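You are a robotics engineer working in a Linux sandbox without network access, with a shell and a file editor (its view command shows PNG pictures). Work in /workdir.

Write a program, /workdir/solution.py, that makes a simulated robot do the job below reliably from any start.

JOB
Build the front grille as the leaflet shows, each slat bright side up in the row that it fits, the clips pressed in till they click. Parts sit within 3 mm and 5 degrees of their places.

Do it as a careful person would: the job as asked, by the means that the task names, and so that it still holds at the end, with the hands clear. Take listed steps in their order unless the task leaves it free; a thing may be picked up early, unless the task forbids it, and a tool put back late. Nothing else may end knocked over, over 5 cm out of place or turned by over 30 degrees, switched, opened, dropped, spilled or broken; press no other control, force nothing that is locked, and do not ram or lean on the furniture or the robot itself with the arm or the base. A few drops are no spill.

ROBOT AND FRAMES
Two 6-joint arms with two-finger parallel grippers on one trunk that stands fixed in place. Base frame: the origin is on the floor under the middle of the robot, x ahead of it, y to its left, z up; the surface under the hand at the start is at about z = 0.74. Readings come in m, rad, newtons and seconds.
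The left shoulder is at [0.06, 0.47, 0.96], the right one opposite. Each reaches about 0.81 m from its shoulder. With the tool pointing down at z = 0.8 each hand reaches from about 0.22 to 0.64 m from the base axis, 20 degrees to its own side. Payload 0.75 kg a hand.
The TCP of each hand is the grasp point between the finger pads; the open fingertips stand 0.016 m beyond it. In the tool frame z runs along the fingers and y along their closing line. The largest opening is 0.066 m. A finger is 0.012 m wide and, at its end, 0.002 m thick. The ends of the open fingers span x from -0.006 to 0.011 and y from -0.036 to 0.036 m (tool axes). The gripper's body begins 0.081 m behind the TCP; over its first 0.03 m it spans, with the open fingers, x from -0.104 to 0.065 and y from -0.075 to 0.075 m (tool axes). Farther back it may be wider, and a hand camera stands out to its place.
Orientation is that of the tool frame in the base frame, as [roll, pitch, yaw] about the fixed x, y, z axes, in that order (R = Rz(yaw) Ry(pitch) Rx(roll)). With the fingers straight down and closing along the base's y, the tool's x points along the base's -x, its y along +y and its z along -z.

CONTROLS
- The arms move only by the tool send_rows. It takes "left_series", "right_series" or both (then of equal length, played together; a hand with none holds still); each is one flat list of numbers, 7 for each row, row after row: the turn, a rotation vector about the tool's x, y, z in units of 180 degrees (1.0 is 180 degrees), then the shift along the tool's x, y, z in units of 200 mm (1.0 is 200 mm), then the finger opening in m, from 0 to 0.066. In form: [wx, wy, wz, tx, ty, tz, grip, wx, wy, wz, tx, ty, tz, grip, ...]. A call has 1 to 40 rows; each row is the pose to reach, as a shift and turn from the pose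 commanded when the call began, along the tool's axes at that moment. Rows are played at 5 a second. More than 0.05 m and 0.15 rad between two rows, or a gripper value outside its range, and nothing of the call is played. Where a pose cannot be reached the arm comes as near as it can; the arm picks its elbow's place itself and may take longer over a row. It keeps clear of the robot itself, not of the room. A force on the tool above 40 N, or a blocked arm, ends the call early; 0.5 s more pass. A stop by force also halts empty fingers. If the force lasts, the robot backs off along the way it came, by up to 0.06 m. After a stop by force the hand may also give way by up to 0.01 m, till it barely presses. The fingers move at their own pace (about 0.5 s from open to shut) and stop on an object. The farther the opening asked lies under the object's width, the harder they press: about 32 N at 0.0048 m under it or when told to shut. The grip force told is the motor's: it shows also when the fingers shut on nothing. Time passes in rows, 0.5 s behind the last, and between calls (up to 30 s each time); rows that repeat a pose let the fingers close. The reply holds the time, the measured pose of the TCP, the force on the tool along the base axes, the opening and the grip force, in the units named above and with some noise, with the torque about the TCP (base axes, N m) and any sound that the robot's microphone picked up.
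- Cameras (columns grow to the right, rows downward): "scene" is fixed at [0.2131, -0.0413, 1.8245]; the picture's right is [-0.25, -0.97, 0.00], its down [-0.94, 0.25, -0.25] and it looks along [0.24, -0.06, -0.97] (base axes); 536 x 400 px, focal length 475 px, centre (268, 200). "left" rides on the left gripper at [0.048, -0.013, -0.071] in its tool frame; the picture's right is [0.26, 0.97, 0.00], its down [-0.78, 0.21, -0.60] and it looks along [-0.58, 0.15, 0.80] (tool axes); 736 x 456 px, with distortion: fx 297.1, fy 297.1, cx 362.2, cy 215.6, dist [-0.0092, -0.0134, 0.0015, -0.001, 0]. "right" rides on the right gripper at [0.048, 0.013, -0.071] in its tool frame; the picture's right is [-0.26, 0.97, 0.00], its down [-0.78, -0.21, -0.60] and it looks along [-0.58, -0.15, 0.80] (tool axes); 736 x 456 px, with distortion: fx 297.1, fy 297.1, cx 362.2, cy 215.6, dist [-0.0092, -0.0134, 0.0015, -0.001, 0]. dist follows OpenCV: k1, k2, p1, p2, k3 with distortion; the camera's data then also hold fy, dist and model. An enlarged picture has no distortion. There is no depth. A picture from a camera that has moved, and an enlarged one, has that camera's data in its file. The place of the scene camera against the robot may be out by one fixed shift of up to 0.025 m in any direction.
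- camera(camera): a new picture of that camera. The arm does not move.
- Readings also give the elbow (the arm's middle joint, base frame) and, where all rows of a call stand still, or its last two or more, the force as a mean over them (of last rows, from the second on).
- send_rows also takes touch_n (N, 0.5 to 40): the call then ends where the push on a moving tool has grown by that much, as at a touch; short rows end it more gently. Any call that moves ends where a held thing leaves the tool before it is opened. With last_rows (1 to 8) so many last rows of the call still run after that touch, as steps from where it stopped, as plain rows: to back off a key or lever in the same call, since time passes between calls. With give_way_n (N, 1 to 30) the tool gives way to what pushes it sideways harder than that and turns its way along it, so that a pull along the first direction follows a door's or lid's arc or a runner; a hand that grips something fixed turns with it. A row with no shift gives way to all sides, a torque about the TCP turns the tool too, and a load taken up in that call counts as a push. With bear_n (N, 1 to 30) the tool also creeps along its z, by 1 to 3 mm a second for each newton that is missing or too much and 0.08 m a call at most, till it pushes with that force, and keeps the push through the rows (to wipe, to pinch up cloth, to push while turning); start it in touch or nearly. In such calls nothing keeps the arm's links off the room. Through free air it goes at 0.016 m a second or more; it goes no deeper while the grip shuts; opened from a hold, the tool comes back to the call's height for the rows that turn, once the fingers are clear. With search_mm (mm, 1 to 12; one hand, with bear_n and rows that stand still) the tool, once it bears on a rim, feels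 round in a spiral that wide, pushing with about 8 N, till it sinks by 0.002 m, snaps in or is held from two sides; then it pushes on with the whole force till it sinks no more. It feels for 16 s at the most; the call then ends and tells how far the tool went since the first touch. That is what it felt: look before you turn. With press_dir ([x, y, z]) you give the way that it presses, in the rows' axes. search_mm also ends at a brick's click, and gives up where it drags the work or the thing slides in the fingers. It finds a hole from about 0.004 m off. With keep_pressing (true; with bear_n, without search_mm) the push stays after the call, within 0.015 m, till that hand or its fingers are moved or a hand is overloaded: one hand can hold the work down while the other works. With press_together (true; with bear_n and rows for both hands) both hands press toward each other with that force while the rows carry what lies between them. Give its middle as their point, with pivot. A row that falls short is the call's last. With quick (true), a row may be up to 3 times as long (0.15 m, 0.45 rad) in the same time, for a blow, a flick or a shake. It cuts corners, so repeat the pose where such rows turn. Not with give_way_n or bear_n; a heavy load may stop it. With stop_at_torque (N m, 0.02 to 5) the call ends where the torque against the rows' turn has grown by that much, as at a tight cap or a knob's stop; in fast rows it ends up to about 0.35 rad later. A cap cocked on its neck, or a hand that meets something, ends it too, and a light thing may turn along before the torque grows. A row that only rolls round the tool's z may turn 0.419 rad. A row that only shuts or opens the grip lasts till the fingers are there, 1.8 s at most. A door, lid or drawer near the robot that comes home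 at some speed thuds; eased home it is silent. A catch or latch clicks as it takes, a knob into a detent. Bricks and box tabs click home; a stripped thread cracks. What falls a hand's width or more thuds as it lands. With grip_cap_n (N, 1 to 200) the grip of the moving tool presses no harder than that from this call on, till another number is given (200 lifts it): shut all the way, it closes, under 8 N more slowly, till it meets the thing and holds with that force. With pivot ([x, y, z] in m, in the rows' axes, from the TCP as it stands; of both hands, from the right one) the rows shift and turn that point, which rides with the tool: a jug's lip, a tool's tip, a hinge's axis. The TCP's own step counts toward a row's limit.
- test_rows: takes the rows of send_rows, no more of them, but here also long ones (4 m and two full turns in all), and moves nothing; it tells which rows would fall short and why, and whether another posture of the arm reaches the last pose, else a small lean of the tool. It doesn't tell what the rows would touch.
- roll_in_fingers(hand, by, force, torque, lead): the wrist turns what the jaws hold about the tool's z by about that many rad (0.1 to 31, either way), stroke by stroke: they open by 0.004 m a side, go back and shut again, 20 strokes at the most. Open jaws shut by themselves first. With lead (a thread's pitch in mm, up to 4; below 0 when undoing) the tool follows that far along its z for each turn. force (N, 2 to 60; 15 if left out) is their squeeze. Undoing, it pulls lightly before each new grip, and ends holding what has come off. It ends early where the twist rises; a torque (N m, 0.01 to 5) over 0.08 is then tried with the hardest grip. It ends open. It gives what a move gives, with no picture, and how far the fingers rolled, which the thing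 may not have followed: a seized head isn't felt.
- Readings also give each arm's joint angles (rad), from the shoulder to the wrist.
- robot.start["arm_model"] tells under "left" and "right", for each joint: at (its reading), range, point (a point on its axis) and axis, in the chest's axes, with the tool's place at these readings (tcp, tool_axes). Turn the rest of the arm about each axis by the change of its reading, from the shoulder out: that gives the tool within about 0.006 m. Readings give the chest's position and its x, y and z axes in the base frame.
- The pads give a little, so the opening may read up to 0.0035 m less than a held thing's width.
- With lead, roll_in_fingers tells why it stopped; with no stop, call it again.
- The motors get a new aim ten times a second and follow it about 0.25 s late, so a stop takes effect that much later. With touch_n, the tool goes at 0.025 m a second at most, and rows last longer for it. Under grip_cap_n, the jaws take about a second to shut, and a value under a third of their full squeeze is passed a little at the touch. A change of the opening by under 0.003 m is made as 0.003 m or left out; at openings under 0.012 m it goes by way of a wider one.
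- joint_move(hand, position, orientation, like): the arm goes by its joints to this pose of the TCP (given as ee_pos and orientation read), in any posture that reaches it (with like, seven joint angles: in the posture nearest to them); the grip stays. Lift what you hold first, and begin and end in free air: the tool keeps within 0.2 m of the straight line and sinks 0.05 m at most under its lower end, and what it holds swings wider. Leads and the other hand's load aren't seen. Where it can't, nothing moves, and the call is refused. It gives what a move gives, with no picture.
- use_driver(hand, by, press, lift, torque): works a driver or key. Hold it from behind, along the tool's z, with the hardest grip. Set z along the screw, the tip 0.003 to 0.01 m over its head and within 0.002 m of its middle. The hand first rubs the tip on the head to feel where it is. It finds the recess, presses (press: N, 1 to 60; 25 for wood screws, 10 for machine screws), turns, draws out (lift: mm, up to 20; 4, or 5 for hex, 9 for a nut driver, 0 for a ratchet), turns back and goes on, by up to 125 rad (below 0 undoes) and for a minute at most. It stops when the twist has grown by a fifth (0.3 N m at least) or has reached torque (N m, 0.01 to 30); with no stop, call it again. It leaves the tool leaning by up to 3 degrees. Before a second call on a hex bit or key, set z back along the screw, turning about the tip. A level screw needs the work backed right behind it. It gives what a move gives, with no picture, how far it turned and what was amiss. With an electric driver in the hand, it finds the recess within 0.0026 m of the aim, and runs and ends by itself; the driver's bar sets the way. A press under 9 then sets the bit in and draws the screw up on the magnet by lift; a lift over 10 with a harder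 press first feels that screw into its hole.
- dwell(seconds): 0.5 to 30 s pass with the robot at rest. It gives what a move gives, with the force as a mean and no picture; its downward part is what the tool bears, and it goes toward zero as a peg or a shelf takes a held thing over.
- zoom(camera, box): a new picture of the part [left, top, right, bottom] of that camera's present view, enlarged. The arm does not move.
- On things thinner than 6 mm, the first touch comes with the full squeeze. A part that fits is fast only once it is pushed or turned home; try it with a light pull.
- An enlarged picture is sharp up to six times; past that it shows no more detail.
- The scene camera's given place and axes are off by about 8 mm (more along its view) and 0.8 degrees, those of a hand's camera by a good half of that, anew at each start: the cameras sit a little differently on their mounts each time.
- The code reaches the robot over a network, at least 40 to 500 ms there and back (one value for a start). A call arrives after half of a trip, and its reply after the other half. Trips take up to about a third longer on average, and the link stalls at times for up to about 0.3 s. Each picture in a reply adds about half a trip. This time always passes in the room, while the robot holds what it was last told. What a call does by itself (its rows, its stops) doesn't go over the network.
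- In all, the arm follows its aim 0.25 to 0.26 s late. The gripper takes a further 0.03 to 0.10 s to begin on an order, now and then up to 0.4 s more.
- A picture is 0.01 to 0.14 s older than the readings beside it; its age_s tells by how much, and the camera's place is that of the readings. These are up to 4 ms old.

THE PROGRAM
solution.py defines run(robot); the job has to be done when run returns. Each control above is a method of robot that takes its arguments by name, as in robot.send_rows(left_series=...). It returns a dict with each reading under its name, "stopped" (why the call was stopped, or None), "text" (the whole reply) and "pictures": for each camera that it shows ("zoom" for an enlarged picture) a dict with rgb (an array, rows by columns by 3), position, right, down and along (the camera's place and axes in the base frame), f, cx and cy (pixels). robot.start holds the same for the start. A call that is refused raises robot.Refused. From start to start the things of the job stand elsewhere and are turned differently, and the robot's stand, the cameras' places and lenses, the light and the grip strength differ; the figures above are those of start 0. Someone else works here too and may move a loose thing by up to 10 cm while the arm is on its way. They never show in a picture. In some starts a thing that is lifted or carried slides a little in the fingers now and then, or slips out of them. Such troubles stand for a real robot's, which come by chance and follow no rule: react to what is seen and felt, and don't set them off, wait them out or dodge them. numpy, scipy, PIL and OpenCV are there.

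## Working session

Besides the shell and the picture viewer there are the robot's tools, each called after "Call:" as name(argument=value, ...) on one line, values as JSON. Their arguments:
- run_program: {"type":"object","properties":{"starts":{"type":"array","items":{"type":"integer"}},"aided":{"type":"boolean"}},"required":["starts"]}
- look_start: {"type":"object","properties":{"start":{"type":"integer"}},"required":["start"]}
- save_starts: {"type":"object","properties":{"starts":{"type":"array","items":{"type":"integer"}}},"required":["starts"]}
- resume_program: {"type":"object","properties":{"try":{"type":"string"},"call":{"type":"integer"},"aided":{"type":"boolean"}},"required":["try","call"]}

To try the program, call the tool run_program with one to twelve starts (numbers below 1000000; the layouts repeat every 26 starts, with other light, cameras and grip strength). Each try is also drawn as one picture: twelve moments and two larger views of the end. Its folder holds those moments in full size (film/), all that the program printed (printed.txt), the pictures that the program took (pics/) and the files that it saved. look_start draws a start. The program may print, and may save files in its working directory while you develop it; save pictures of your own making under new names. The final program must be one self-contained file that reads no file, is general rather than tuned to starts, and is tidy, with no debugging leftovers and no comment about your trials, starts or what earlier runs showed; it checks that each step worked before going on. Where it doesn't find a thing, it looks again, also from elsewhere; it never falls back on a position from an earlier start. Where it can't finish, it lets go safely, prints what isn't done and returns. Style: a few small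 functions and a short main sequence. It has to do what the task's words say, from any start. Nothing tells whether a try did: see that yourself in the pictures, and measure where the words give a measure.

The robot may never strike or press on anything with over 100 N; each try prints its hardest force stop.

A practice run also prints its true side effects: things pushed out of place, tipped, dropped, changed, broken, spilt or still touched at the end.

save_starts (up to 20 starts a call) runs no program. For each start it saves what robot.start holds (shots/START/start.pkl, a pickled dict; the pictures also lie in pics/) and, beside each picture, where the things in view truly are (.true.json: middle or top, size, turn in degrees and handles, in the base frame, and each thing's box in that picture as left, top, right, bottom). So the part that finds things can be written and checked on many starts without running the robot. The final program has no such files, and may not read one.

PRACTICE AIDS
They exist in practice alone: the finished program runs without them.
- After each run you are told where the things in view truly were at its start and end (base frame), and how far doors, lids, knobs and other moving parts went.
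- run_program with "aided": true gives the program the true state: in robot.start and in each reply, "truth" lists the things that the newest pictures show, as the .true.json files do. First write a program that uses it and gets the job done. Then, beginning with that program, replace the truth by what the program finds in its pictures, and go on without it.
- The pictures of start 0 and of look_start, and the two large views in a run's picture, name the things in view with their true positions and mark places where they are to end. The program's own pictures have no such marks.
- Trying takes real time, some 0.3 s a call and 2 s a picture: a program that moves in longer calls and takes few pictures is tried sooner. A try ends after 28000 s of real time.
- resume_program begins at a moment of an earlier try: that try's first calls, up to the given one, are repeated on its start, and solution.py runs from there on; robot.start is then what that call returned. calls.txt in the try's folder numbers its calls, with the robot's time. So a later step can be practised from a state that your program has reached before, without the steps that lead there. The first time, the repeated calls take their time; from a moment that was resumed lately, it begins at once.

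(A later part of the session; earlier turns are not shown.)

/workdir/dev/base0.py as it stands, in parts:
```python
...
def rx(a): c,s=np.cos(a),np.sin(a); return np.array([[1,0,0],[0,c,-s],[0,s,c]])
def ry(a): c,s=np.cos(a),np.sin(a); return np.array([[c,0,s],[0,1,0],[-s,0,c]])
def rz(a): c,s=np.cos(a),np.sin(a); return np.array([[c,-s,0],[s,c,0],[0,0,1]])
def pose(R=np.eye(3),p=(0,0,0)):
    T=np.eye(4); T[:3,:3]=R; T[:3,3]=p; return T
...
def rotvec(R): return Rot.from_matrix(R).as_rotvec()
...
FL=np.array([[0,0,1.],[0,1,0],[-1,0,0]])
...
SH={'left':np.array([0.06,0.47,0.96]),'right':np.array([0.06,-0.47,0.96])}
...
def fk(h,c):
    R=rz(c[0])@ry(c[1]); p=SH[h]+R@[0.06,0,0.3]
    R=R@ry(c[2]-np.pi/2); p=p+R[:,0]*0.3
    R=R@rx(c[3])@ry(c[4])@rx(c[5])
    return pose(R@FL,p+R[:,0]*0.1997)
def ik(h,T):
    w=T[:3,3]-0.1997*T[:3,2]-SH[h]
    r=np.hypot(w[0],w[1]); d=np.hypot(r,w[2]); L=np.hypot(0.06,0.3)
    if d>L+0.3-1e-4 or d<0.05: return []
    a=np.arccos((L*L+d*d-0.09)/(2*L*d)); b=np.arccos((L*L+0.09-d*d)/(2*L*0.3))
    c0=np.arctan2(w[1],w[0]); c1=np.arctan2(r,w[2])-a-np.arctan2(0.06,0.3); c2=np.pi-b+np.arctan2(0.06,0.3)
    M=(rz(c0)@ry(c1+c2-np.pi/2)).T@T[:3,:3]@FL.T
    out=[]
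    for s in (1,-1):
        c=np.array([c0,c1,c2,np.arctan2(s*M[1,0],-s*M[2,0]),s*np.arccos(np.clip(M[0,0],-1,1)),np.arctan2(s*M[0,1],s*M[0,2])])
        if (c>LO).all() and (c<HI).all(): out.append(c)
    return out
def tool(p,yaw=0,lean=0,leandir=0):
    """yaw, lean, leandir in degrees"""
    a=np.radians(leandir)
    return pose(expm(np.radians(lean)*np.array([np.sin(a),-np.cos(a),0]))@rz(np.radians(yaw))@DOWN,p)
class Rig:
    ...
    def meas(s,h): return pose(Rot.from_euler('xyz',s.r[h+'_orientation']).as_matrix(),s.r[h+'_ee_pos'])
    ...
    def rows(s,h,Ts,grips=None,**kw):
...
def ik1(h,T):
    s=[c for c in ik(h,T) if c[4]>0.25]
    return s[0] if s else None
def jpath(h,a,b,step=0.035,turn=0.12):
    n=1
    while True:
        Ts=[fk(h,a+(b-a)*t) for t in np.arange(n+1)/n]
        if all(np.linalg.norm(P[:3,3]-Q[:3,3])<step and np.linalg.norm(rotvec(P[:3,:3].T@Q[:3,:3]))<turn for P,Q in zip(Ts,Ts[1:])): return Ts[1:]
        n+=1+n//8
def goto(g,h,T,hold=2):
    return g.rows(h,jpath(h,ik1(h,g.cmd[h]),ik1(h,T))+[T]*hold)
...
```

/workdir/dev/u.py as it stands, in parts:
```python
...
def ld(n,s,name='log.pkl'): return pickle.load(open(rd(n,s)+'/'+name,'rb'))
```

Call:
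run_program(starts=[1,15], aided=true)

```text
start 1: the program ran to its end; ended at 160 s after 180 calls; force stops 0; side effects: none; picture: runs/010_start1/film.png
truly, at the start (base frame, m): grille frame middle [0.411, -0.13, 0.755], turned -92.0 degrees; shortest grille slat middle [0.44, 0.135, 0.76], turned 0.0 degrees; short grille slat middle [0.456, 0.309, 0.748], turned -174.0 degrees; medium grille slat middle [0.44, 0.095, 0.76], turned 0.0 degrees; long grille slat middle [0.44, 0.175, 0.76], turned 0.0 degrees; longest grille slat middle [0.44, 0.215, 0.76], turned 0.0 degrees; grille surround middle [0.466, -0.547, 0.747], turned -94.0 degrees; push clip middle [0.565, 0.005, 0.766], turned -89.0 degrees; push clip middle [0.569, -0.068, 0.752], turned 176.0 degrees; push clip middle [0.566, -0.105, 0.766], turned -89.0 degrees; push clip middle [0.637, -0.249, 0.747], turned 51.0 degrees; slat rest middle [0.44, 0.175, 0.746], turned 0.0 degrees; clip stand middle [0.566, -0.077, 0.757], turned -89.0 degrees
truly, at the end (base frame, m): grille frame middle [0.411, -0.13, 0.755], turned -92.0 degrees; shortest grille slat middle [0.44, 0.135, 0.76], turned 0.0 degrees; short grille slat middle [0.456, 0.309, 0.748], turned -174.0 degrees; medium grille slat middle [0.44, 0.095, 0.76], turned 0.0 degrees; long grille slat middle [0.44, 0.175, 0.76], turned 0.0 degrees; longest grille slat middle [0.44, 0.215, 0.76], turned 0.0 degrees; grille surround middle [0.466, -0.547, 0.747], turned -94.0 degrees; push clip middle [0.565, 0.005, 0.766], turned -89.0 degrees; push clip middle [0.569, -0.068, 0.752], turned 176.0 degrees; push clip middle [0.566, -0.105, 0.766], turned -89.0 degrees; push clip middle [0.637, -0.249, 0.747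], turned 51.0 degrees; slat rest middle [0.44, 0.175, 0.746], turned 0.0 degrees

start 15: the program ran to its end; ended at 166 s after 180 calls; force stops 0; side effects: none; picture: runs/010_start15/film.png
truly, at the start (base frame, m): grille frame middle [0.398, 0.036, 0.755], turned -96.0 degrees; shortest grille slat middle [0.504, 0.347, 0.76], turned -8.0 degrees; short grille slat middle [0.554, 0.499, 0.755], turned 7.0 degrees; medium grille slat middle [0.499, 0.308, 0.76], turned -8.0 degrees; long grille slat middle [0.51, 0.387, 0.76], turned -8.0 degrees; longest grille slat middle [0.515, 0.426, 0.76], turned -8.0 degrees; grille surround middle [0.492, -0.412, 0.747], turned -47.0 degrees; push clip middle [0.587, 0.217, 0.747], turned 15.0 degrees; push clip middle [0.589, 0.096, 0.766], turned -95.0 degrees; push clip middle [0.584, 0.041, 0.766], turned -95.0 degrees; push clip middle [0.558, -0.035, 0.749], turned 9.0 degrees; slat rest middle [0.51, 0.387, 0.746], turned -8.0 degrees; clip stand middle [0.587, 0.069, 0.757], turned -95.0 degrees
truly, at the end (base frame, m): grille frame middle [0.398, 0.036, 0.755], turned -96.0 degrees; shortest grille slat middle [0.504, 0.347, 0.76], turned -8.0 degrees; short grille slat middle [0.554, 0.499, 0.755], turned 7.0 degrees; medium grille slat middle [0.499, 0.308, 0.76], turned -8.0 degrees; long grille slat middle [0.51, 0.387, 0.76], turned -8.0 degrees; longest grille slat middle [0.515, 0.426, 0.76], turned -8.0 degrees; grille surround middle [0.492, -0.412, 0.747], turned -47.0 degrees; push clip middle [0.587, 0.217, 0.747], turned 15.0 degrees; push clip middle [0.589, 0.096, 0.766], turned -95.0 degrees; push clip middle [0.584, 0.041, 0.766], turned -95.0 degrees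; push clip middle [0.558, -0.035, 0.749], turned 9.0 degrees; slat rest middle [0.51, 0.387, 0.746], turned -8.0 degrees
```

```bash
cd /workdir/dev; python3 -c "
from u import *
L=ld(10,1)
np.set_printoptions(precision=1)
p=None
for h,tag,c,m,q,t,f in L[:46]:
    print(h,tag,'lag',(m-c)*1000,'dq',None if p is None else (m-p)*1000,'q-m',(q-m)*1000,f); p=m
print()
for s in (1,15):
  L=ld(10,s)
  for i,(h,tag,c,m,q,t,f) in enumerate(L):
    if tag=='go':
        up=np.mean([x[3]-x[2] for x in L[i+6:i+9]],0); dn=np.mean([x[3]-x[2] for x in L[i+20:i+25]],0)
        print(s,h,'mid',(up+dn)*500,'half',(dn-up)*500)
"
```

```text
left sync lag [ 0.2  7.7  4.8 -1.1 -2.   0.4] dq None q-m [-0.3  2.1 -3.7 -0.8  2.4  0.8] [-1.3, 0.8, 1.5]
left go lag [-2.8 26.3 -0.5  1.3  3.5 -3.7] dq [ 515.8 -229.5  762.2    2.5 -538.   508.9] q-m [ 0.9  2.6 -2.9 -1.3  2.4  1.9] [5.9, -4.3, -2.4]
left st lag [-7.2 22.7 -0.7  0.9  0.7 -6.5] dq [0.5 1.4 4.8 4.6 2.2 2.2] q-m [ 0.4  1.3 -0.7  1.1  0.2 -0.3] [6.4, -2.2, -1.0]
left st lag [-4.  16.4 -0.5 -2.4 -1.1 -4.1] dq [ 8.2 -1.3  5.2  1.7  3.2  7.4] q-m [ 0.2  2.6 -1.9 -0.6  1.9  0.3] [3.8, -2.8, 0.4]
left st lag [-4.7 11.9 -2.3 -0.8  0.2 -5.1] dq [4.3 0.5 3.2 6.6 6.3 4. ] q-m [-0.1  2.  -2.2 -0.2  1.6  0.3] [1.6, -0.7, 0.9]
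left st lag [-2.2  5.9  3.3 -6.5 -5.  -3.1] dq [ 7.5 -1.  10.6 -0.6 -0.2  7. ] q-m [ 1.4  3.  -3.8  0.5  2.9  2.2] [1.7, -1.0, 1.8]
left st lag [-6.5  6.  -1.3 -0.2 -1.7 -5.9] dq [ 0.8  5.1  0.4 11.3  8.3  2.2] q-m [ 0.6  0.9 -1.1 -0.8 -0.4  1. ] [-0.7, -0.6, 2.2]
left st lag [-5.7  5.6 -2.4 -3.9  0.4 -7.2] dq [5.8 4.6 3.9 1.3 7.1 3.7] q-m [-0.1  2.3 -1.  -0.1 -0.5  1.4] [0.7, -1.8, 2.3]
left st lag [-3.5  5.  -0.5 -6.1 -0.6  1.1] dq [ 7.2  4.4  6.9  2.8  4.  13.3] q-m [-0.3  1.  -1.  -0.9 -0.5  0.1] [0.7, -1.5, 2.1]
left st lag [-5.8  5.4 -0.9 -0.9  0.8 -4.7] dq [ 2.8  5.4  4.6 10.1  6.5 -0.8] q-m [-0.1  0.6 -0.5 -1.1  0.1  2.9] [-0.1, -0.6, 1.8]
left st lag [-0.8 11.9  4.8  2.3  7.2  1.4] dq [-0.   1.6  0.7 -1.8  1.4  1.1] q-m [-0.   1.  -1.3 -0.3  1.6  1.8] [-2.8, 2.0, 0.9]
left st lag [ 4.6 16.3 10.4  1.   5.9  4.6] dq [ 0.4 -0.6  0.6 -6.3 -6.3 -1.7] q-m [-0.4  1.6 -3.9 -1.   1.   1.5] [-3.4, 0.9, -1.7]
left st lag [ 5.  21.7 13.6  4.6  4.4  7.3] dq [-4.6  0.4 -1.8 -1.4 -6.5 -2.3] q-m [-0.8  1.3 -2.   0.4  2.4  0.9] [-1.8, 2.0, -0.7]
left st lag [ 6.4 26.  13.4 -0.5  2.5  6.5] dq [ -3.6  -0.6  -5.2 -10.   -7.   -5.8] q-m [ 0.8  1.9 -1.8 -0.5  0.4  0.7] [-0.1, 1.2, -3.9]
left st lag [ 4.2 28.1 11.7  5.1  2.4  5.4] dq [-7.2 -2.9 -6.7  0.6 -5.1 -6.1] q-m [ 0.   1.8 -2.1 -1.1  0.5  1.8] [-0.5, 1.2, -4.8]
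left st lag [ 7.4 28.5 10.7 -0.2  6.8  6.9] dq [ -1.8  -4.7  -5.9 -10.4  -0.6  -3.5] q-m [-0.2  2.5 -1.1  0.2  1.1  0.3] [0.1, 0.0, -4.1]
left st lag [ 2.7 25.2 14.4  4.8 -1.4  4.5] dq [ -9.8  -8.2  -1.3   0.  -13.3  -7.4] q-m [-1.5  0.7 -1.8  0.2  0.3  0.7] [2.6, -0.7, -2.7]
left st lag [ 7.5 28.8 14.9  1.2  3.   6.6] dq [-0.2 -1.4 -4.5 -8.6 -0.6 -2.9] q-m [-1.3  0.1 -0.4  0.8  0.9 -0.5] [-0.4, 0.5, -3.7]
left st lag [ 5.3 26.2 16.8 -1.1  0.6  5.2] dq [-7.1 -7.7 -3.1 -7.3 -7.4 -6.4] q-m [-1.1  0.8 -3.2 -0.9  1.3  1. ] [0.0, 1.1, -4.6]
left st lag [ 3.3 27.8 14.5  0.8  7.3  2.8] dq [-7.  -3.3 -7.3 -3.1  1.6 -7.5] q-m [ 0.8  0.1 -2.9 -0.8  1.6  1.4] [0.8, 0.5, -3.6]
left st lag [ 4.2 26.2 15.3  3.2  4.3  4. ] dq [-4.1 -6.7 -4.2 -2.6 -8.  -3.8] q-m [-0.   1.8 -1.7 -0.2  0.6  2.2] [0.9, 0.7, -3.3]
left st lag [ 6.7 26.8 15.9 -0.4  1.1  7.2] dq [-2.6 -4.4 -4.4 -8.6 -8.3 -1.8] q-m [ 0.5  1.2 -1.3 -0.6  0.8  2. ] [0.6, 0.9, -3.7]
left st lag [ 6.2 29.6 12.7 -1.2  6.1 12. ] dq [-5.4 -2.2 -8.2 -5.8  0.  -0.3] q-m [-1.1  1.4 -1.2  0.2  0.8  0.2] [-0.4, 0.9, -4.4]
left st lag [ 7.1 26.7 16.2 -1.8  4.   4.2] dq [ -4.1  -7.9  -1.6  -5.6  -7.  -12.8] q-m [ 0.1  2.3 -1.6  0.8  1.8  1. ] [-0.2, 0.0, -4.8]
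left st lag [ 2.2 24.5 15.3  3.8  2.6 -1.6] dq [-10.   -7.2  -5.9   0.6  -6.4 -10.8] q-m [ 1.   0.4 -0.7  0.2  1.3  2.8] [1.3, -1.1, -3.3]
left st lag [ 7.3 28.2 11.7  1.9  7.4  4.5] dq [ 0.1 -1.3 -8.5 -6.9 -0.2  1.1] q-m [ 0.9  1.7 -3.2  0.1  3.4  1.7] [-0.7, 0.7, -3.6]
left st lag [ 1.8 22.4  4.3  1.7  2.3 -1.5] dq [-0.5 -0.8 -2.4  4.9 -0.2 -1. ] q-m [-0.6  1.6 -0.7 -1.7  0.6  2.7] [6.6, -1.9, -1.3]
left st lag [-2.8 17.2  5.3  2.2 -2.6 -6.3] dq [ 0.4 -0.2  6.   5.4  0.2  0.3] q-m [-1.   1.8 -1.7 -0.2  0.5  2.4] [5.3, -1.6, -1.9]
left st lag [-7.2 11.8  1.9  2.   0.3 -9.6] dq [ 0.6 -0.4  1.6  4.9  7.9  1.7] q-m [ 0.4  2.1 -1.3 -1.  -0.4  0.8] [2.1, -1.6, 0.8]
left st lag [-4.7  6.2  5.3  0.3  0.7 -4.2] dq [ 7.5 -0.6  8.4  3.3  5.4 10.4] q-m [-0.1  2.7 -2.7  0.7  1.2 -0.6] [0.1, -0.7, 1.0]
left st lag [-3.2  4.   0.8 -6.6  1.9 -2.9] dq [ 6.5  2.8  0.5 -1.9  6.3  6.3] q-m [ 0.4  0.9 -1.2  0.6  2.   0.1] [-0.2, -0.5, 3.0]
left st lag [-7.4  6.2  0.9 -1.3  2.6 -4.9] dq [ 0.8  7.1  5.1 10.3  5.7  3. ] q-m [-0.4  0.8 -3.3  1.3  1.3  0.1] [-1.4, 0.8, 1.3]
left st lag [-3.5  4.8  0.3 -3.8 -1.4 -0.4] dq [8.9 3.6 4.4 2.5 1.  9.5] q-m [ 0.7  1.1 -0.7 -1.2  0.3  1.6] [-0.7, -1.3, 1.6]
left st lag [-4.4  8.3 -2.3 -0.7  3.7 -2.4] dq [ 4.2  8.5  2.4  8.  10.1  3. ] q-m [ 0.6  1.7 -1.1  0.7  0.2  0.6] [-0.7, -0.8, 1.3]
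left st lag [-2.9  8.8 -2.3 -1.7  5.  -0.4] dq [ 1.5  0.5 -0.  -1.   1.3  2. ] q-m [-0.9  1.2 -1.1  1.7 -1.1 -0.4] [-2.0, 0.9, 1.7]
left st lag [-3.9  9.2 -2.6  0.4  5.7 -2.5] dq [-1.   0.4 -0.2  2.1  0.7 -2.1] q-m [ 0.1  0.8 -0.9 -0.4 -1.8  1.7] [-1.2, 0.0, 1.4]
left st lag [-3.7  9.8 -1.9  0.4  4.5 -2.3] dq [ 0.2  0.6  0.7  0.  -1.2  0.2] q-m [-0.1  0.2 -1.5 -0.4  1.4  1.5] [-0.5, 0.0, 2.6]
left st lag [ 2.9 27.3 15.7  1.8  6.6  4.1] dq [-33.4 -22.5 -22.4 -38.6 -37.9 -33.6] q-m [ 0.3  1.7 -2.2  1.2  1.3  1.1] [-0.4, -0.1, -3.7]
left st lag [ 2.6 27.6 12.7  1.9  7.1  3.8] dq [-0.2  0.3 -3.1  0.1  0.5 -0.3] q-m [ 0.5  1.4 -2.1  0.1  0.8  1.4] [-0.4, 0.4, -3.6]
left st lag [-4.6  4.3 -3.2 -1.6  2.7 -7.3] dq [32.7 16.7 24.1 36.5 35.6 28.9] q-m [ 0.8 -0.3 -0.2 -0.4  0.2  1.5] [0.8, -0.2, 1.8]
left st lag [-4.4  4.5 -1.5 -0.9  2.2 -7.6] dq [ 0.2  0.2  1.7  0.7 -0.5 -0.2] q-m [ 0.6 -0.5 -1.9 -1.1  0.7  1.8] [0.0, -1.3, 2.2]
left st lag [-2.9  4.2 -0.3 -2.8 -0.3 -6.1] dq [ 3.5  1.7  3.2  0.1 -0.5  3.5] q-m [ 0.1  1.7 -3.1 -1.2  2.1  2.3] [0.8, -0.4, 1.9]
left st lag [-2.5  5.4 -0.1 -4.9 -0.   3.6] dq [ 2.4  3.2  2.2 -0.1  2.2 11.7] q-m [-0.3  1.6 -2.3 -1.1 -0.1  0.6] [-0.2, 0.3, 1.4]
left st lag [-3.8  3.1  0.8  0.2 -0.8  1.6] dq [ 0.8 -0.3  2.9  7.1  1.2  0. ] q-m [-1.1  1.8 -3.2  0.8  0.7  0.6] [1.0, -0.3, 0.7]
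left st lag [-3.8  4.4  1.   0.5 -2.9 -1.7] dq [ 1.9  3.2  2.2  2.3 -0.1 -1.3] q-m [ 1.   2.6 -1.4 -1.5  2.7  1.8] [0.0, -0.3, 2.8]
left go lag [ -2.4   6.4  20.4   7.4   5.7 -14. ] dq [-373.7  495.2 -767.8  -47.6 -243.6  684.6] q-m [-1.3  1.4 -1.6  1.1  0.3  0.2] [-8.3, 7.8, 0.4]

1 left mid [ 0.4 16.2  6.6 -1.6  2.2  0.8] half [ 5.4 10.9  7.8  2.   2.   4.4]
1 left mid [-0.1 22.3 12.5  1.8  2.4 -2.8] half [ 5.2 14.5  5.7  0.8  1.8  4.2]
1 right mid [ 0.8 16.   7.8 -1.8  0.3  0.2] half [ 6.  10.3  8.1  1.1  2.2  7.3]
1 right mid [ 0.8 24.5  9.4 -2.1  4.1  0.3] half [ 4.1 16.   5.9  3.6  3.3  2. ]
15 left mid [-0.5 16.7  7.9 -0.  -0.2 -2.9] half [ 5.  13.7  5.3  1.6  3.   4.8]
15 left mid [ 0.5 24.  13.8 -1.   2.   2.2] half [ 5.1 13.9  9.   3.   1.9  1.9]
15 right mid [-0.8 17.2  6.  -0.4  2.4 -1.1] half [ 6.  11.7  4.5  1.8  5.7  5.6]
15 right mid [ 0.4 21.6 13.9 -1.4  2.  -0.5] half [ 6.4 15.4  5.4  0.7  4.4  3.5]
```

```bash
cd /workdir/dev; python3 -c "
from u import *
from base0 import *
L=ld(10,1)
np.set_printoptions(precision=1)
def fk2(h,c):
    R=rz(c[0])@ry(c[1]); p=SH[h]+R@[0.05955,0,0.3]
    R=R@ry(c[2]-np.pi/2); p=p+R[:,0]*0.3
    R=R@rx(c[3])@ry(c[4])@rx(c[5])
    return pose(R@FL,p+R[:,0]*0.199744)
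p=None
for h,tag,c,m,q,t,f in L[:45]:
    A=fk(h,m);B=fk2(h,q)
    print(tag,'lag',(q-c)*1000,'dq',None if p is None else (q-p)*1000,'dp',np.round((A-B)[:3,3]*1000,2).tolist(),rotvec(A[:3,:3]@B[:3,:3].T)*1000); p=q
"; sed -n 1,12p ../runs/010_start1/calls.txt | cut -c1-200
```

```text
sync lag [-0.   9.8  1.1 -1.9  0.4  1.2] dq None dp [0.27, 0.14, -0.24] [-0.1 -1.1  1. ]
go lag [-1.8 29.  -3.4 -0.   5.9 -1.8] dq [ 517. -229.  763.    2. -538.  510.] dp [0.03, -0.18, 0.22] [ 0.1 -2.4  0.2]
st lag [-6.8 24.  -1.4  2.   0.9 -6.8] dq [0. 0. 7. 7. 0. 0.] dp [0.14, -0.45, 0.21] [-1.1 -0.2 -0.1]
st lag [-3.8 19.  -2.4 -3.   0.9 -3.8] dq [8. 0. 4. 0. 5. 8.] dp [0.35, -0.14, 0.43] [-0.7 -2.6 -0.3]
st lag [-4.8 14.  -4.4 -1.   1.9 -4.8] dq [4. 0. 3. 7. 6. 4.] dp [0.18, -0.01, 0.17] [-0.5 -1.5  0.2]
st lag [-0.8  9.  -0.4 -6.  -2.1 -0.8] dq [9. 0. 9. 0. 1. 9.] dp [-0.32, -0.54, 0.16] [-1.1 -1.9  1.1]
st lag [-5.8  7.  -2.4 -1.  -2.1 -4.8] dq [ 0.  3.  3. 10.  5.  1.] dp [-0.02, -0.1, 0.0] [ 1.   0.3 -0.1]
st lag [-5.8  8.  -3.4 -4.  -0.1 -5.8] dq [5. 6. 4. 2. 7. 4.] dp [0.21, -0.02, 0.56] [-0.1 -0.9  1.4]
st lag [-3.8  6.  -1.4 -7.  -1.1  1.2] dq [ 7.  3.  7.  2.  4. 12.] dp [0.18, 0.22, 0.06] [ 0.9  0.1 -0.1]
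st lag [-5.8  6.  -1.4 -2.   0.9 -1.8] dq [ 3.  5.  5. 10.  7.  2.] dp [0.36, 0.07, -0.0] [ 1.  -0.6  2.3]
st lag [-0.8 13.   3.6  2.   8.9  3.2] dq [ 0.  2.  0. -1.  3.  0.] dp [0.39, -0.11, -0.04] [-0.2 -1.5  1.6]
st lag [ 4.2 18.   6.6 -0.   6.9  6.2] dq [ 0.  0. -2. -7. -7. -2.] dp [-0.47, 0.56, -0.36] [1.4 0.8 1.3]
st lag [ 4.2 23.  11.6  5.   6.9  8.2] dq [-5.  0.  0.  0. -5. -3.] dp [0.34, 0.09, -0.14] [-0.9 -1.4  1.8]
st lag [ 7.2 28.  11.6 -1.   2.9  7.2] dq [ -2.   0.  -5. -11.  -9.  -6.] dp [-0.04, -0.21, 0.21] [ 0.3 -0.7 -0.4]
st lag [ 4.2 30.   9.6  4.   2.9  7.2] dq [-8. -3. -7.  0. -5. -5.] dp [0.03, 0.2, 0.11] [ 0.9 -0.7  1.1]
st lag [ 7.2 31.   9.6 -0.   7.9  7.2] dq [-2. -4. -5. -9.  0. -5.] dp [0.46, -0.16, 0.57] [-1.1 -2.1  0.6]
st lag [ 1.2 26.  12.6  5.  -1.1  5.2] dq [-11. -10.  -2.   0. -14.  -7.] dp [0.12, 0.54, -0.26] [0.2 0.8 2.3]
st lag [ 6.2 29.  14.6  2.   3.9  6.2] dq [ 0. -2. -3. -8.  0. -4.] dp [0.59, 0.13, -0.14] [-0.9 -0.3  1.3]
st lag [ 4.2 27.  13.6 -2.   1.9  6.2] dq [-7. -7. -6. -9. -7. -5.] dp [-0.12, 0.72, -0.57] [1.2 0.7 1.6]
st lag [ 4.2 28.  11.6 -0.   8.9  4.2] dq [-5. -4. -7. -3.  2. -7.] dp [-0.36, -0.05, -0.77] [1.2 0.8 0.1]
st lag [ 4.2 28.  13.6  3.   4.9  6.2] dq [-5. -5. -3. -2. -9. -3.] dp [0.11, -0.0, 0.21] [-0.1 -0.7  2.1]
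st lag [ 7.2 28.  14.6 -1.   1.9  9.2] dq [-2. -5. -4. -9. -8. -2.] dp [0.16, -0.2, 0.05] [ 0.1 -0.8  1.1]
st lag [ 5.2 31.  11.6 -1.   6.9 12.2] dq [-7. -2. -8. -5.  0. -2.] dp [0.45, 0.23, 0.16] [-0.6 -0.8  1.4]
st lag [ 7.2 29.  14.6 -1.   5.9  5.2] dq [ -3.  -7.  -2.  -5.  -6. -12.] dp [0.3, -0.33, 0.43] [-1.7 -1.9  1.4]
st lag [ 3.2 25.  14.6  4.   3.9  1.2] dq [-9. -9. -5.  0. -7. -9.] dp [0.21, -0.61, -0.07] [-0.7 -0.7  1.9]
st lag [ 8.2 30.   8.6  2.  10.9  6.2] dq [  0.   0. -11.  -7.   2.   0.] dp [-0.05, -0.39, -0.18] [-1.  -1.7  1. ]
st lag [ 1.2 24.   3.6  0.   2.9  1.2] dq [-2. -1.  0.  3. -3.  0.] dp [0.62, 0.29, 0.38] [ 0.5 -1.8  2.5]
st lag [-3.8 19.   3.6  2.  -2.1 -3.8] dq [0. 0. 5. 7. 0. 0.] dp [0.26, 0.36, 0.18] [-0.2 -0.4  3.3]
st lag [-6.8 14.   0.6  1.  -0.1 -8.8] dq [2. 0. 2. 4. 7. 0.] dp [0.05, -0.01, 0.43] [ 0.6 -0.7 -0.1]
st lag [-4.8  9.   2.6  1.   1.9 -4.8] dq [7. 0. 7. 5. 7. 9.] dp [-0.09, -0.03, 0.31] [-1.1 -0.8 -0.1]
st lag [-2.8  5.  -0.4 -6.   3.9 -2.8] dq [ 7.  1.  2. -2.  7.  7.] dp [0.32, -0.43, 0.0] [-1.2 -1.3  0.1]
st lag [-7.8  7.  -2.4 -0.   3.9 -4.8] dq [ 0.  7.  3. 11.  5.  3.] dp [-0.41, 0.14, -0.62] [-0.4  1.6  1.2]
st lag [-2.8  6.  -0.4 -5.  -1.1  1.2] dq [10.  4.  7.  0.  0. 11.] dp [0.27, -0.22, 0.2] [ 0.6 -1.1  0.2]
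st lag [-3.8 10.  -3.4  0.   3.9 -1.8] dq [ 4.  9.  2. 10. 10.  2.] dp [0.05, -0.4, 0.3] [-0.9 -0.4  0.4]
st lag [-3.8 10.  -3.4  0.   3.9 -0.8] dq [0. 0. 0. 0. 0. 1.] dp [-0.05, 0.1, 0.1] [-0.9  1.6  1.4]
st lag [-3.8 10.  -3.4  0.   3.9 -0.8] dq [0. 0. 0. 0. 0. 0.] dp [-0.15, 0.1, 0.0] [1.1 1.6 1.4]
st lag [-3.8 10.  -3.4  0.   5.9 -0.8] dq [0. 0. 0. 0. 2. 0.] dp [0.21, 0.02, -0.4] [ 0.3 -0.2  1.4]
st lag [ 3.2 29.  13.6  3.   7.9  5.2] dq [-33. -21. -23. -37. -38. -34.] dp [-0.1, -0.31, 0.04] [-1.3 -0.2  1.5]
st lag [ 3.2 29.  10.6  2.   7.9  5.2] dq [ 0.  0. -3. -1.  0.  0.] dp [-0.15, -0.18, -0.09] [-0.1  0.1  0.9]
st lag [-3.8  4.  -3.4 -2.   2.9 -5.8] dq [33. 15. 26. 36. 35. 29.] dp [0.21, -0.38, -0.28] [0.5 0.2 0.5]
st lag [-3.8  4.  -3.4 -2.   2.9 -5.8] dq [0. 0. 0. 0. 0. 0.] dp [-0.19, 0.02, -0.78] [1.6 1.2 0.5]
st lag [-2.8  6.  -3.4 -4.   1.9 -3.8] dq [3. 4. 2. 0. 1. 4.] dp [-0.04, 0.2, -0.19] [ 0.7 -1.1  1.5]
st lag [-2.8  7.  -2.4 -6.  -0.1  4.2] dq [ 2.  3.  3.  0.  0. 10.] dp [-0.14, 0.4, -0.05] [1.2 0.4 0.3]
st lag [-4.8  5.  -2.4  1.  -0.1  2.2] dq [0. 0. 2. 9. 2. 0.] dp [-0.27, 0.44, -0.17] [-0.3  0.9  2.1]
st lag [-2.8  7.  -0.4 -1.  -0.1  0.2] dq [4. 4. 4. 0. 2. 0.] dp [0.6, -0.44, 0.58] [-0.5 -4.2 -0. ]
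1 0.8 s joint_move
2 3.8 s send_rows
3 4.5 s send_rows
4 5.3 s send_rows
5 6.2 s send_rows
6 7.0 s send_rows
7 7.7 s send_rows
8 8.5 s send_rows
9 9.3 s send_rows
10 10.0 s send_rows
11 10.8 s send_rows
12 11.6 s send_rows
```

```bash
cd /workdir/dev; sed -i 's/R@\[0.06,0,0.3\]/R@[0.05955,0,0.3]/; s/np.hypot(0.06,0.3)/np.hypot(0.05955,0.3)/; s/np.arctan2(0.06,0.3)/np.arctan2(0.05955,0.3)/g; s/0\.1997\b/0.199744/g' base0.py; cat >> base0.py <<'EOF'
def sync(g,h,T):
    g.r=g.robot.joint_move(hand=h,position=[float(v) for v in T[:3,3]],orientation=[float(v) for v in Rot.from_matrix(T[:3,:3]).as_euler('xyz')],like=[float(v) for v in g.r[h+'_joint angles']]); g.cmd[h]=T
EOF
cat base0.py - > ../solution.py <<'EOF'
def run(robot):
    g=Rig(robot); out=[]; rng=np.random.default_rng(0)
    rec=lambda h,tag: out.append((h,tag,ik1(h,g.cmd[h]),ik1(h,g.meas(h)),g.q(h),g.r['t'],g.r[h+'_wrist_force']))
    h='left'; s=1
    sync(g,h,g.meas(h))
    for T in (tool([0.42,s*0.3,0.87],0),tool([0.5,s*0.0,0.87],-s*60,30,-s*50)):
        goto(g,h,T); q=ik1(h,T)
        for d,n in ((0.02,1),(0.03,1),(0.03,3),(0.03,6),(0.05,4)):
            for k in range(8):
                t=q+rng.uniform(-0.005,0.005,6); b=t-d*np.array([1,1,-1,1,1,1])
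                g.rows(h,jpath(h,ik1(h,g.cmd[h]),b)+[fk(h,b)]*2+[fk(h,b+(t-b)*(i+1)/n) for i in range(n)]+[fk(h,t)]); rec(h,(d,n))
    pickle.dump(out,open('log.pkl','wb'))
EOF
```

```text
(no output)
```

Call:
run_program(starts=[1,15], aided=true)

```text
start 1: the program ran to its end; ended at 167 s after 83 calls; force stops 0; side effects: none; picture: runs/011_start1/film.png
truly, at the start (base frame, m): grille frame middle [0.411, -0.13, 0.755], turned -92.0 degrees; shortest grille slat middle [0.44, 0.135, 0.76], turned 0.0 degrees; short grille slat middle [0.456, 0.309, 0.748], turned -174.0 degrees; medium grille slat middle [0.44, 0.095, 0.76], turned 0.0 degrees; long grille slat middle [0.44, 0.175, 0.76], turned 0.0 degrees; longest grille slat middle [0.44, 0.215, 0.76], turned 0.0 degrees; grille surround middle [0.466, -0.547, 0.747], turned -94.0 degrees; push clip middle [0.565, 0.005, 0.766], turned -89.0 degrees; push clip middle [0.569, -0.068, 0.752], turned 176.0 degrees; push clip middle [0.566, -0.105, 0.766], turned -89.0 degrees; push clip middle [0.637, -0.249, 0.747], turned 51.0 degrees; slat rest middle [0.44, 0.175, 0.746], turned 0.0 degrees; clip stand middle [0.566, -0.077, 0.757], turned -89.0 degrees
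truly, at the end (base frame, m): grille frame middle [0.411, -0.13, 0.755], turned -92.0 degrees; shortest grille slat middle [0.44, 0.135, 0.76], turned 0.0 degrees; short grille slat middle [0.456, 0.309, 0.748], turned -174.0 degrees; medium grille slat middle [0.44, 0.095, 0.76], turned 0.0 degrees; long grille slat middle [0.44, 0.175, 0.76], turned 0.0 degrees; longest grille slat middle [0.44, 0.215, 0.76], turned 0.0 degrees; grille surround middle [0.466, -0.547, 0.747], turned -94.0 degrees; push clip middle [0.565, 0.005, 0.766], turned -89.0 degrees; push clip middle [0.566, -0.105, 0.766], turned -89.0 degrees; push clip middle [0.637, -0.249, 0.747], turned 51.0 degrees; clip stand middle [0.566, -0.077, 0.757], turned -89.0 degrees; slat rest middle [0.44, 0.175, 0.746], turned 0.0 degrees; leaflet middle [0.796, -0.131, 0.873], turned -92.0 degrees

start 15: the program ran to its end; ended at 168 s after 83 calls; force stops 0; side effects: none; picture: runs/011_start15/film.png
truly, at the start (base frame, m): grille frame middle [0.398, 0.036, 0.755], turned -96.0 degrees; shortest grille slat middle [0.504, 0.347, 0.76], turned -8.0 degrees; short grille slat middle [0.554, 0.499, 0.755], turned 7.0 degrees; medium grille slat middle [0.499, 0.308, 0.76], turned -8.0 degrees; long grille slat middle [0.51, 0.387, 0.76], turned -8.0 degrees; longest grille slat middle [0.515, 0.426, 0.76], turned -8.0 degrees; grille surround middle [0.492, -0.412, 0.747], turned -47.0 degrees; push clip middle [0.587, 0.217, 0.747], turned 15.0 degrees; push clip middle [0.589, 0.096, 0.766], turned -95.0 degrees; push clip middle [0.584, 0.041, 0.766], turned -95.0 degrees; push clip middle [0.558, -0.035, 0.749], turned 9.0 degrees; slat rest middle [0.51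, 0.387, 0.746], turned -8.0 degrees; clip stand middle [0.587, 0.069, 0.757], turned -95.0 degrees
truly, at the end (base frame, m): grille frame middle [0.398, 0.036, 0.755], turned -96.0 degrees; shortest grille slat middle [0.504, 0.347, 0.76], turned -8.0 degrees; short grille slat middle [0.554, 0.499, 0.755], turned 7.0 degrees; medium grille slat middle [0.499, 0.308, 0.76], turned -8.0 degrees; long grille slat middle [0.51, 0.387, 0.76], turned -8.0 degrees; longest grille slat middle [0.515, 0.426, 0.76], turned -8.0 degrees; grille surround middle [0.492, -0.412, 0.747], turned -47.0 degrees; push clip middle [0.587, 0.217, 0.747], turned 15.0 degrees; push clip middle [0.589, 0.096, 0.766], turned -95.0 degrees; push clip middle [0.558, -0.035, 0.749], turned 9.0 degrees; clip stand middle [0.587, 0.069, 0.757], turned -95.0 degrees; leaflet middle [0.814, 0.01, 0.873], turned -89.0 degrees; slat rest middle [0.51, 0.387, 0.746], turned -8.0 degrees
```

```bash
cd /workdir/dev; python3 -c "
from u import *
np.set_printoptions(precision=1)
for s in (1,15):
  L=ld(11,s)
  for i in range(0,len(L),8):
    e=np.array([x[4]-x[2] for x in L[i:i+8]])*1000
    print(s,L[i][1],'mean',e.mean(0),'std',e.std(0))
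"
```

```text
1 (0.02, 1) mean [-4.2  6.3 15.5 -0.8 -1.9 -4.5] std [2.3 2.4 1.7 2.1 2.2 2.5]
1 (0.03, 1) mean [-4.4  4.9 17.6 -1.5 -1.8 -6.4] std [2.1 1.7 2.7 2.8 3.5 3.5]
1 (0.03, 3) mean [-4.5  4.8 17.9 -2.3 -2.7 -2.6] std [1.3 1.5 2.4 1.4 2.5 2.6]
1 (0.03, 6) mean [-4.4  5.7 16.4 -1.9 -1.  -2.3] std [1.4 1.3 1.8 1.9 2.  3.2]
1 (0.05, 4) mean [-3.9  5.6 16.4 -2.  -1.3 -5.9] std [1.3 1.6 1.9 1.6 2.3 1.9]
1 (0.02, 1) mean [-3.7 12.2 18.4  0.7  1.5 -6.7] std [1.5 3.2 3.6 3.8 3.1 4.8]
1 (0.03, 1) mean [-0.1  9.2 21.5 -2.2 -1.2 -3.2] std [1.4 1.3 3.3 3.1 2.6 2.6]
1 (0.03, 3) mean [-4.   8.5 21.6  0.8 -1.2 -5.5] std [0.6 2.5 4.8 2.5 4.2 1.9]
1 (0.03, 6) mean [-4.8  9.2 20.1 -0.8  1.  -5.4] std [1.  1.3 1.6 4.2 1.7 3.7]
1 (0.05, 4) mean [-3.1  8.7 19.2 -0.7  2.  -3.8] std [1.4 1.2 2.4 3.8 1.5 5.5]
15 (0.02, 1) mean [-4.2  5.7 18.3 -3.5 -2.3 -3.8] std [2.4 1.5 2.6 2.9 3.1 4.6]
15 (0.03, 1) mean [-1.4  3.6 21.2 -3.5 -4.  -2.2] std [1.6 1.7 2.7 2.3 3.5 4. ]
15 (0.03, 3) mean [-5.1  7.8 15.5 -4.  -1.7 -2.3] std [2.6 2.9 3.5 2.2 3.4 3.1]
15 (0.03, 6) mean [-5.8  5.2 17.5 -2.3 -2.2 -6.6] std [1.1 0.7 2.4 2.5 2.5 2.9]
15 (0.05, 4) mean [-5.7  4.1 18.6 -1.8 -1.1 -5.9] std [2.2 2.8 3.8 2.1 2.6 4.5]
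15 (0.02, 1) mean [-3.6 13.3 24.1 -1.9 -2.7 -3.2] std [1.3 2.3 3.5 2.  3.4 2.8]
15 (0.03, 1) mean [-2.2 12.2 17.9 -0.4  1.7 -3.3] std [1.9 2.5 4.1 2.  4.2 2.6]
15 (0.03, 3) mean [-3.7  9.1 20.6 -4.   1.8 -4. ] std [0.7 2.2 4.7 3.  3.7 3.1]
15 (0.03, 6) mean [-5.6 10.2 19.5 -0.7  2.2 -5.7] std [1.2 1.7 3.4 2.7 3.4 3.3]
15 (0.05, 4) mean [-4.8  8.6 22.9  1.1 -0.7 -5.8] std [1.5 1.5 3.  2.6 3.3 4.7]
```

```bash
cd /workdir/dev; python3 -c "
from u import *
im=np.full((1000,1500,3),255,'uint8')
for a,(s,o) in enumerate(((1,0),(1,40),(15,0),(15,40))):
  L=ld(11,s)[o:o+40]
  c=np.array([x[2] for x in L]); q=np.array([x[4] for x in L]); m=c.mean(0)
  for j in range(6):
    cv2.rectangle(im,(j*250,a*250),(j*250+250,a*250+250),(0,0,0))
    for i in range(40):
        cv2.circle(im,(int(j*250+125+(c[i,j]-m[j])*15000),int(a*250+125-(q[i,j]-q[:,j].mean())*10000)),3,[(255,0,0),(0,160,0),(0,0,255),(0,0,0),(255,0,255)][i//8],-1)
cv2.imwrite('../tmp/a.png',im)
"
```

```text
(no output)
```

View /workdir/tmp/a.png

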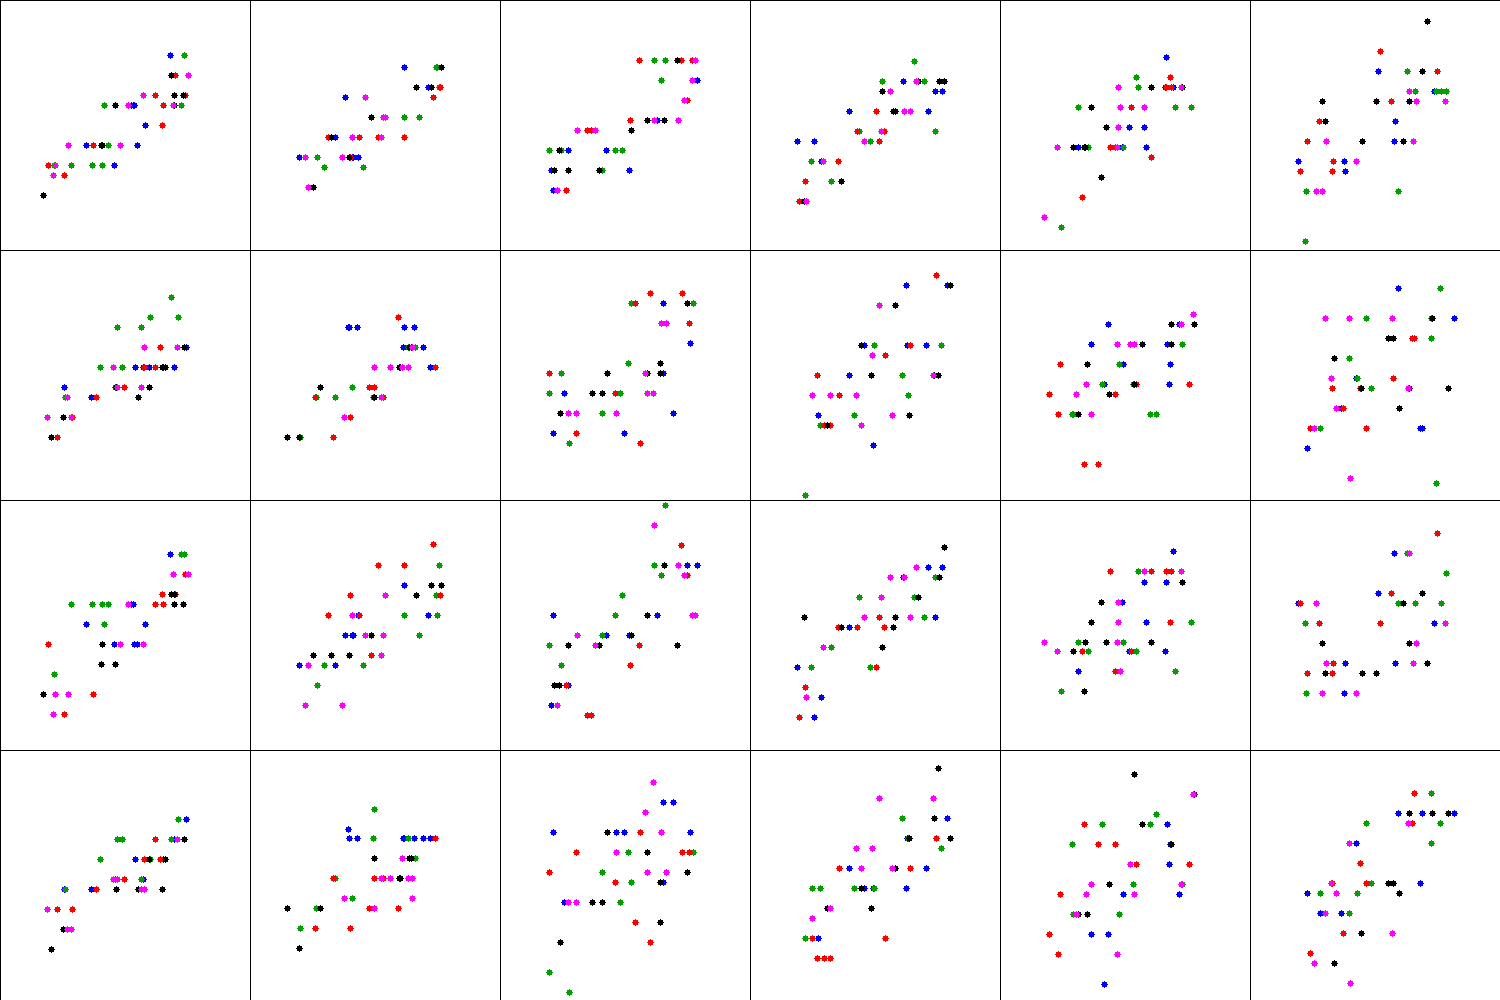

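```bash
cd /workdir/dev; python3 -c "
from u import *
from base0 import *
np.set_printoptions(precision=2)
for a,(s,o) in enumerate(((1,0),(1,40),(15,0),(15,40))):
  L=ld(11,s)[o:o+40]
  c=np.array([x[2] for x in L]); q=np.array([x[4] for x in L])
  E=np.array([np.r_[(fk('left',x[3])-fk('left',x[2]))[:3,3],rotvec(fk('left',x[3])[:3,:3]@fk('left',x[2])[:3,:3].T)] for x in L])*1000
  print(s,o,E.mean(0),E.std(0)); print(np.corrcoef((q-c).T))
  for j in range(6): print(j,sorted(np.round((q[:,j]-q[:,j].min())/0.001534).astype(int).tolist()))
"
```

```text
1 0 [-6.38  0.94 -6.38  7.67 18.38  1.67] [0.35 0.46 0.4  1.86 1.84 2.85]
[[ 1.    0.08 -0.04 -0.64 -0.07  0.57]
 [ 0.08  1.   -0.77  0.04  0.62  0.26]
 [-0.04 -0.77  1.   -0.24 -0.82 -0.19]
 [-0.64  0.04 -0.24  1.    0.37 -0.48]
 [-0.07  0.62 -0.82  0.37  1.    0.07]
 [ 0.57  0.26 -0.19 -0.48  0.07  1.  ]]
0 [0, 1, 1, 2, 2, 2, 2, 2, 2, 2, 3, 3, 3, 3, 3, 3, 3, 3, 5, 5, 6, 6, 6, 6, 6, 6, 6, 6, 6, 6, 7, 7, 7, 7, 7, 8, 8, 8, 9, 9]
1 [0, 0, 1, 1, 2, 2, 2, 2, 2, 2, 2, 2, 2, 3, 3, 3, 3, 3, 3, 3, 3, 5, 5, 5, 5, 5, 5, 6, 6, 6, 7, 7, 7, 7, 7, 7, 8, 8, 8, 8]
2 [0, 0, 0, 1, 1, 1, 1, 1, 1, 3, 3, 3, 3, 3, 3, 3, 4, 4, 4, 4, 4, 5, 5, 5, 5, 5, 5, 6, 6, 6, 7, 7, 7, 8, 8, 8, 8, 8, 8, 8]
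3 [0, 0, 0, 1, 1, 1, 3, 3, 3, 3, 4, 4, 4, 4, 4, 5, 5, 5, 5, 5, 6, 6, 6, 6, 6, 6, 6, 7, 7, 7, 7, 8, 8, 8, 8, 8, 8, 8, 8, 9]
4 [0, 1, 2, 3, 5, 5, 5, 5, 5, 5, 5, 5, 5, 5, 5, 5, 5, 7, 7, 7, 7, 8, 8, 8, 8, 8, 8, 8, 9, 9, 9, 9, 9, 9, 9, 9, 9, 10, 10, 11]
5 [0, 3, 3, 3, 3, 5, 5, 5, 5, 5, 5, 5, 7, 7, 7, 7, 7, 7, 8, 8, 8, 9, 9, 9, 9, 9, 9, 9, 10, 10, 10, 10, 10, 10, 11, 11, 11, 11, 12, 14]
1 40 [ -5.86   3.09 -13.86  19.17  22.88   1.84] [0.84 0.91 0.96 2.25 2.37 2.49]
[[ 1.   -0.21  0.32 -0.57 -0.27  0.62]
 [-0.21  1.   -0.68  0.31  0.54 -0.42]
 [ 0.32 -0.68  1.   -0.27 -0.88  0.38]
 [-0.57  0.31 -0.27  1.    0.17 -0.77]
 [-0.27  0.54 -0.88  0.17  1.   -0.23]
 [ 0.62 -0.42  0.38 -0.77 -0.23  1.  ]]
0 [0, 0, 1, 1, 1, 1, 3, 3, 3, 3, 3, 3, 3, 3, 3, 3, 3, 3, 5, 5, 5, 5, 5, 5, 5, 5, 5, 5, 5, 5, 6, 6, 6, 6, 6, 7, 7, 8, 8, 9]
1 [0, 0, 0, 0, 1, 1, 3, 3, 3, 3, 3, 3, 3, 3, 3, 3, 3, 3, 5, 5, 5, 5, 5, 5, 5, 5, 6, 6, 6, 6, 6, 6, 6, 6, 7, 7, 7, 7, 7, 8]
2 [0, 0, 1, 1, 1, 2, 2, 2, 2, 2, 2, 2, 3, 3, 3, 3, 3, 3, 3, 3, 5, 5, 5, 5, 5, 5, 5, 5, 5, 7, 8, 8, 8, 9, 9, 9, 9, 9, 10, 10]
3 [0, 3, 5, 5, 5, 5, 5, 5, 5, 5, 5, 7, 7, 7, 7, 7, 7, 7, 8, 8, 8, 8, 8, 8, 8, 9, 9, 10, 10, 10, 10, 10, 10, 10, 12, 12, 14, 14, 14, 14]
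4 [0, 0, 3, 3, 3, 3, 3, 3, 3, 5, 5, 5, 5, 5, 5, 5, 5, 5, 5, 5, 5, 7, 7, 7, 7, 7, 8, 8, 8, 8, 8, 8, 8, 8, 9, 9, 9, 9, 9, 10]
5 [0, 2, 3, 3, 3, 3, 3, 3, 3, 5, 5, 5, 5, 6, 6, 6, 6, 6, 6, 6, 7, 7, 7, 7, 8, 8, 9, 9, 9, 9, 9, 10, 10, 10, 10, 10, 10, 10, 12, 12]
15 0 [-6.89  0.83 -6.7   6.72 19.73  2.11] [0.61 0.82 0.58 2.05 2.71 2.66]
[[ 1.    0.13 -0.08 -0.49  0.27  0.74]
 [ 0.13  1.   -0.8  -0.28  0.51  0.32]
 [-0.08 -0.8   1.    0.16 -0.81 -0.24]
 [-0.49 -0.28  0.16  1.   -0.2  -0.57]
 [ 0.27  0.51 -0.81 -0.2   1.    0.39]
 [ 0.74  0.32 -0.24 -0.57  0.39  1.  ]]
0 [0, 0, 1, 1, 1, 1, 3, 3, 3, 5, 5, 5, 5, 5, 5, 5, 6, 6, 6, 7, 7, 7, 7, 7, 7, 7, 7, 7, 7, 7, 8, 8, 8, 8, 9, 9, 9, 10, 10, 10]
1 [0, 0, 1, 3, 3, 3, 3, 3, 3, 3, 3, 3, 3, 5, 5, 5, 5, 5, 5, 5, 6, 6, 6, 6, 6, 6, 6, 7, 7, 7, 7, 7, 8, 8, 8, 8, 9, 9, 9, 10]
2 [0, 0, 1, 1, 2, 2, 2, 2, 3, 3, 5, 5, 5, 5, 5, 5, 5, 5, 5, 5, 5, 7, 7, 7, 7, 7, 7, 7, 8, 9, 9, 9, 10, 10, 10, 10, 10, 11, 12, 14]
3 [0, 0, 1, 1, 2, 3, 3, 3, 3, 5, 5, 5, 5, 6, 6, 6, 6, 6, 6, 7, 7, 7, 7, 7, 7, 7, 8, 8, 8, 8, 8, 9, 9, 9, 9, 9, 10, 10, 10, 11]
4 [0, 0, 1, 1, 1, 1, 3, 3, 3, 3, 3, 3, 3, 3, 3, 3, 3, 3, 3, 3, 3, 5, 5, 5, 5, 5, 6, 6, 6, 7, 7, 7, 8, 8, 8, 8, 8, 8, 8, 9]
5 [0, 0, 0, 0, 1, 1, 1, 1, 1, 2, 2, 2, 2, 2, 2, 3, 3, 3, 5, 5, 5, 5, 5, 6, 6, 6, 6, 6, 6, 6, 7, 7, 7, 7, 8, 9, 9, 9, 10, 14]
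15 40 [ -6.5    2.93 -14.78  19.95  24.23   1.03] [0.83 0.75 1.53 2.19 2.13 2.06]
[[ 1.    0.22 -0.02 -0.38 -0.08  0.59]
 [ 0.22  1.   -0.4  -0.09  0.    0.15]
 [-0.02 -0.4   1.   -0.08 -0.78  0.08]
 [-0.38 -0.09 -0.08  1.   -0.05 -0.68]
 [-0.08  0.   -0.78 -0.05  1.   -0.03]
 [ 0.59  0.15  0.08 -0.68 -0.03  1.  ]]
0 [0, 1, 1, 1, 3, 3, 3, 4, 4, 4, 4, 4, 4, 4, 4, 4, 5, 5, 5, 5, 5, 5, 6, 6, 6, 6, 6, 6, 6, 6, 6, 7, 7, 7, 7, 7, 7, 7, 8, 8]
1 [0, 1, 1, 1, 3, 3, 3, 3, 3, 3, 3, 3, 3, 5, 5, 5, 5, 5, 5, 5, 5, 5, 5, 6, 6, 6, 6, 6, 7, 7, 7, 7, 7, 7, 7, 7, 7, 7, 8, 9]
2 [0, 2, 3, 5, 5, 7, 7, 8, 8, 8, 8, 8, 8, 9, 9, 9, 9, 10, 10, 10, 10, 10, 11, 11, 11, 11, 11, 11, 11, 12, 12, 12, 12, 12, 12, 12, 14, 14, 14, 16]
3 [0, 0, 0, 1, 1, 1, 1, 3, 3, 3, 3, 5, 5, 5, 5, 5, 5, 5, 5, 6, 6, 6, 6, 6, 6, 6, 7, 7, 7, 8, 8, 8, 8, 8, 9, 9, 9, 10, 10, 12]
4 [0, 2, 2, 3, 3, 3, 5, 5, 5, 5, 5, 6, 6, 6, 6, 6, 7, 7, 7, 7, 7, 8, 8, 8, 8, 9, 9, 9, 9, 9, 9, 10, 10, 10, 10, 10, 11, 12, 12, 14]
5 [0, 1, 1, 2, 3, 3, 3, 5, 5, 5, 5, 6, 6, 6, 6, 6, 7, 7, 7, 7, 7, 7, 7, 7, 8, 9, 9, 9, 10, 10, 10, 10, 11, 11, 11, 11, 11, 11, 12, 12]
```

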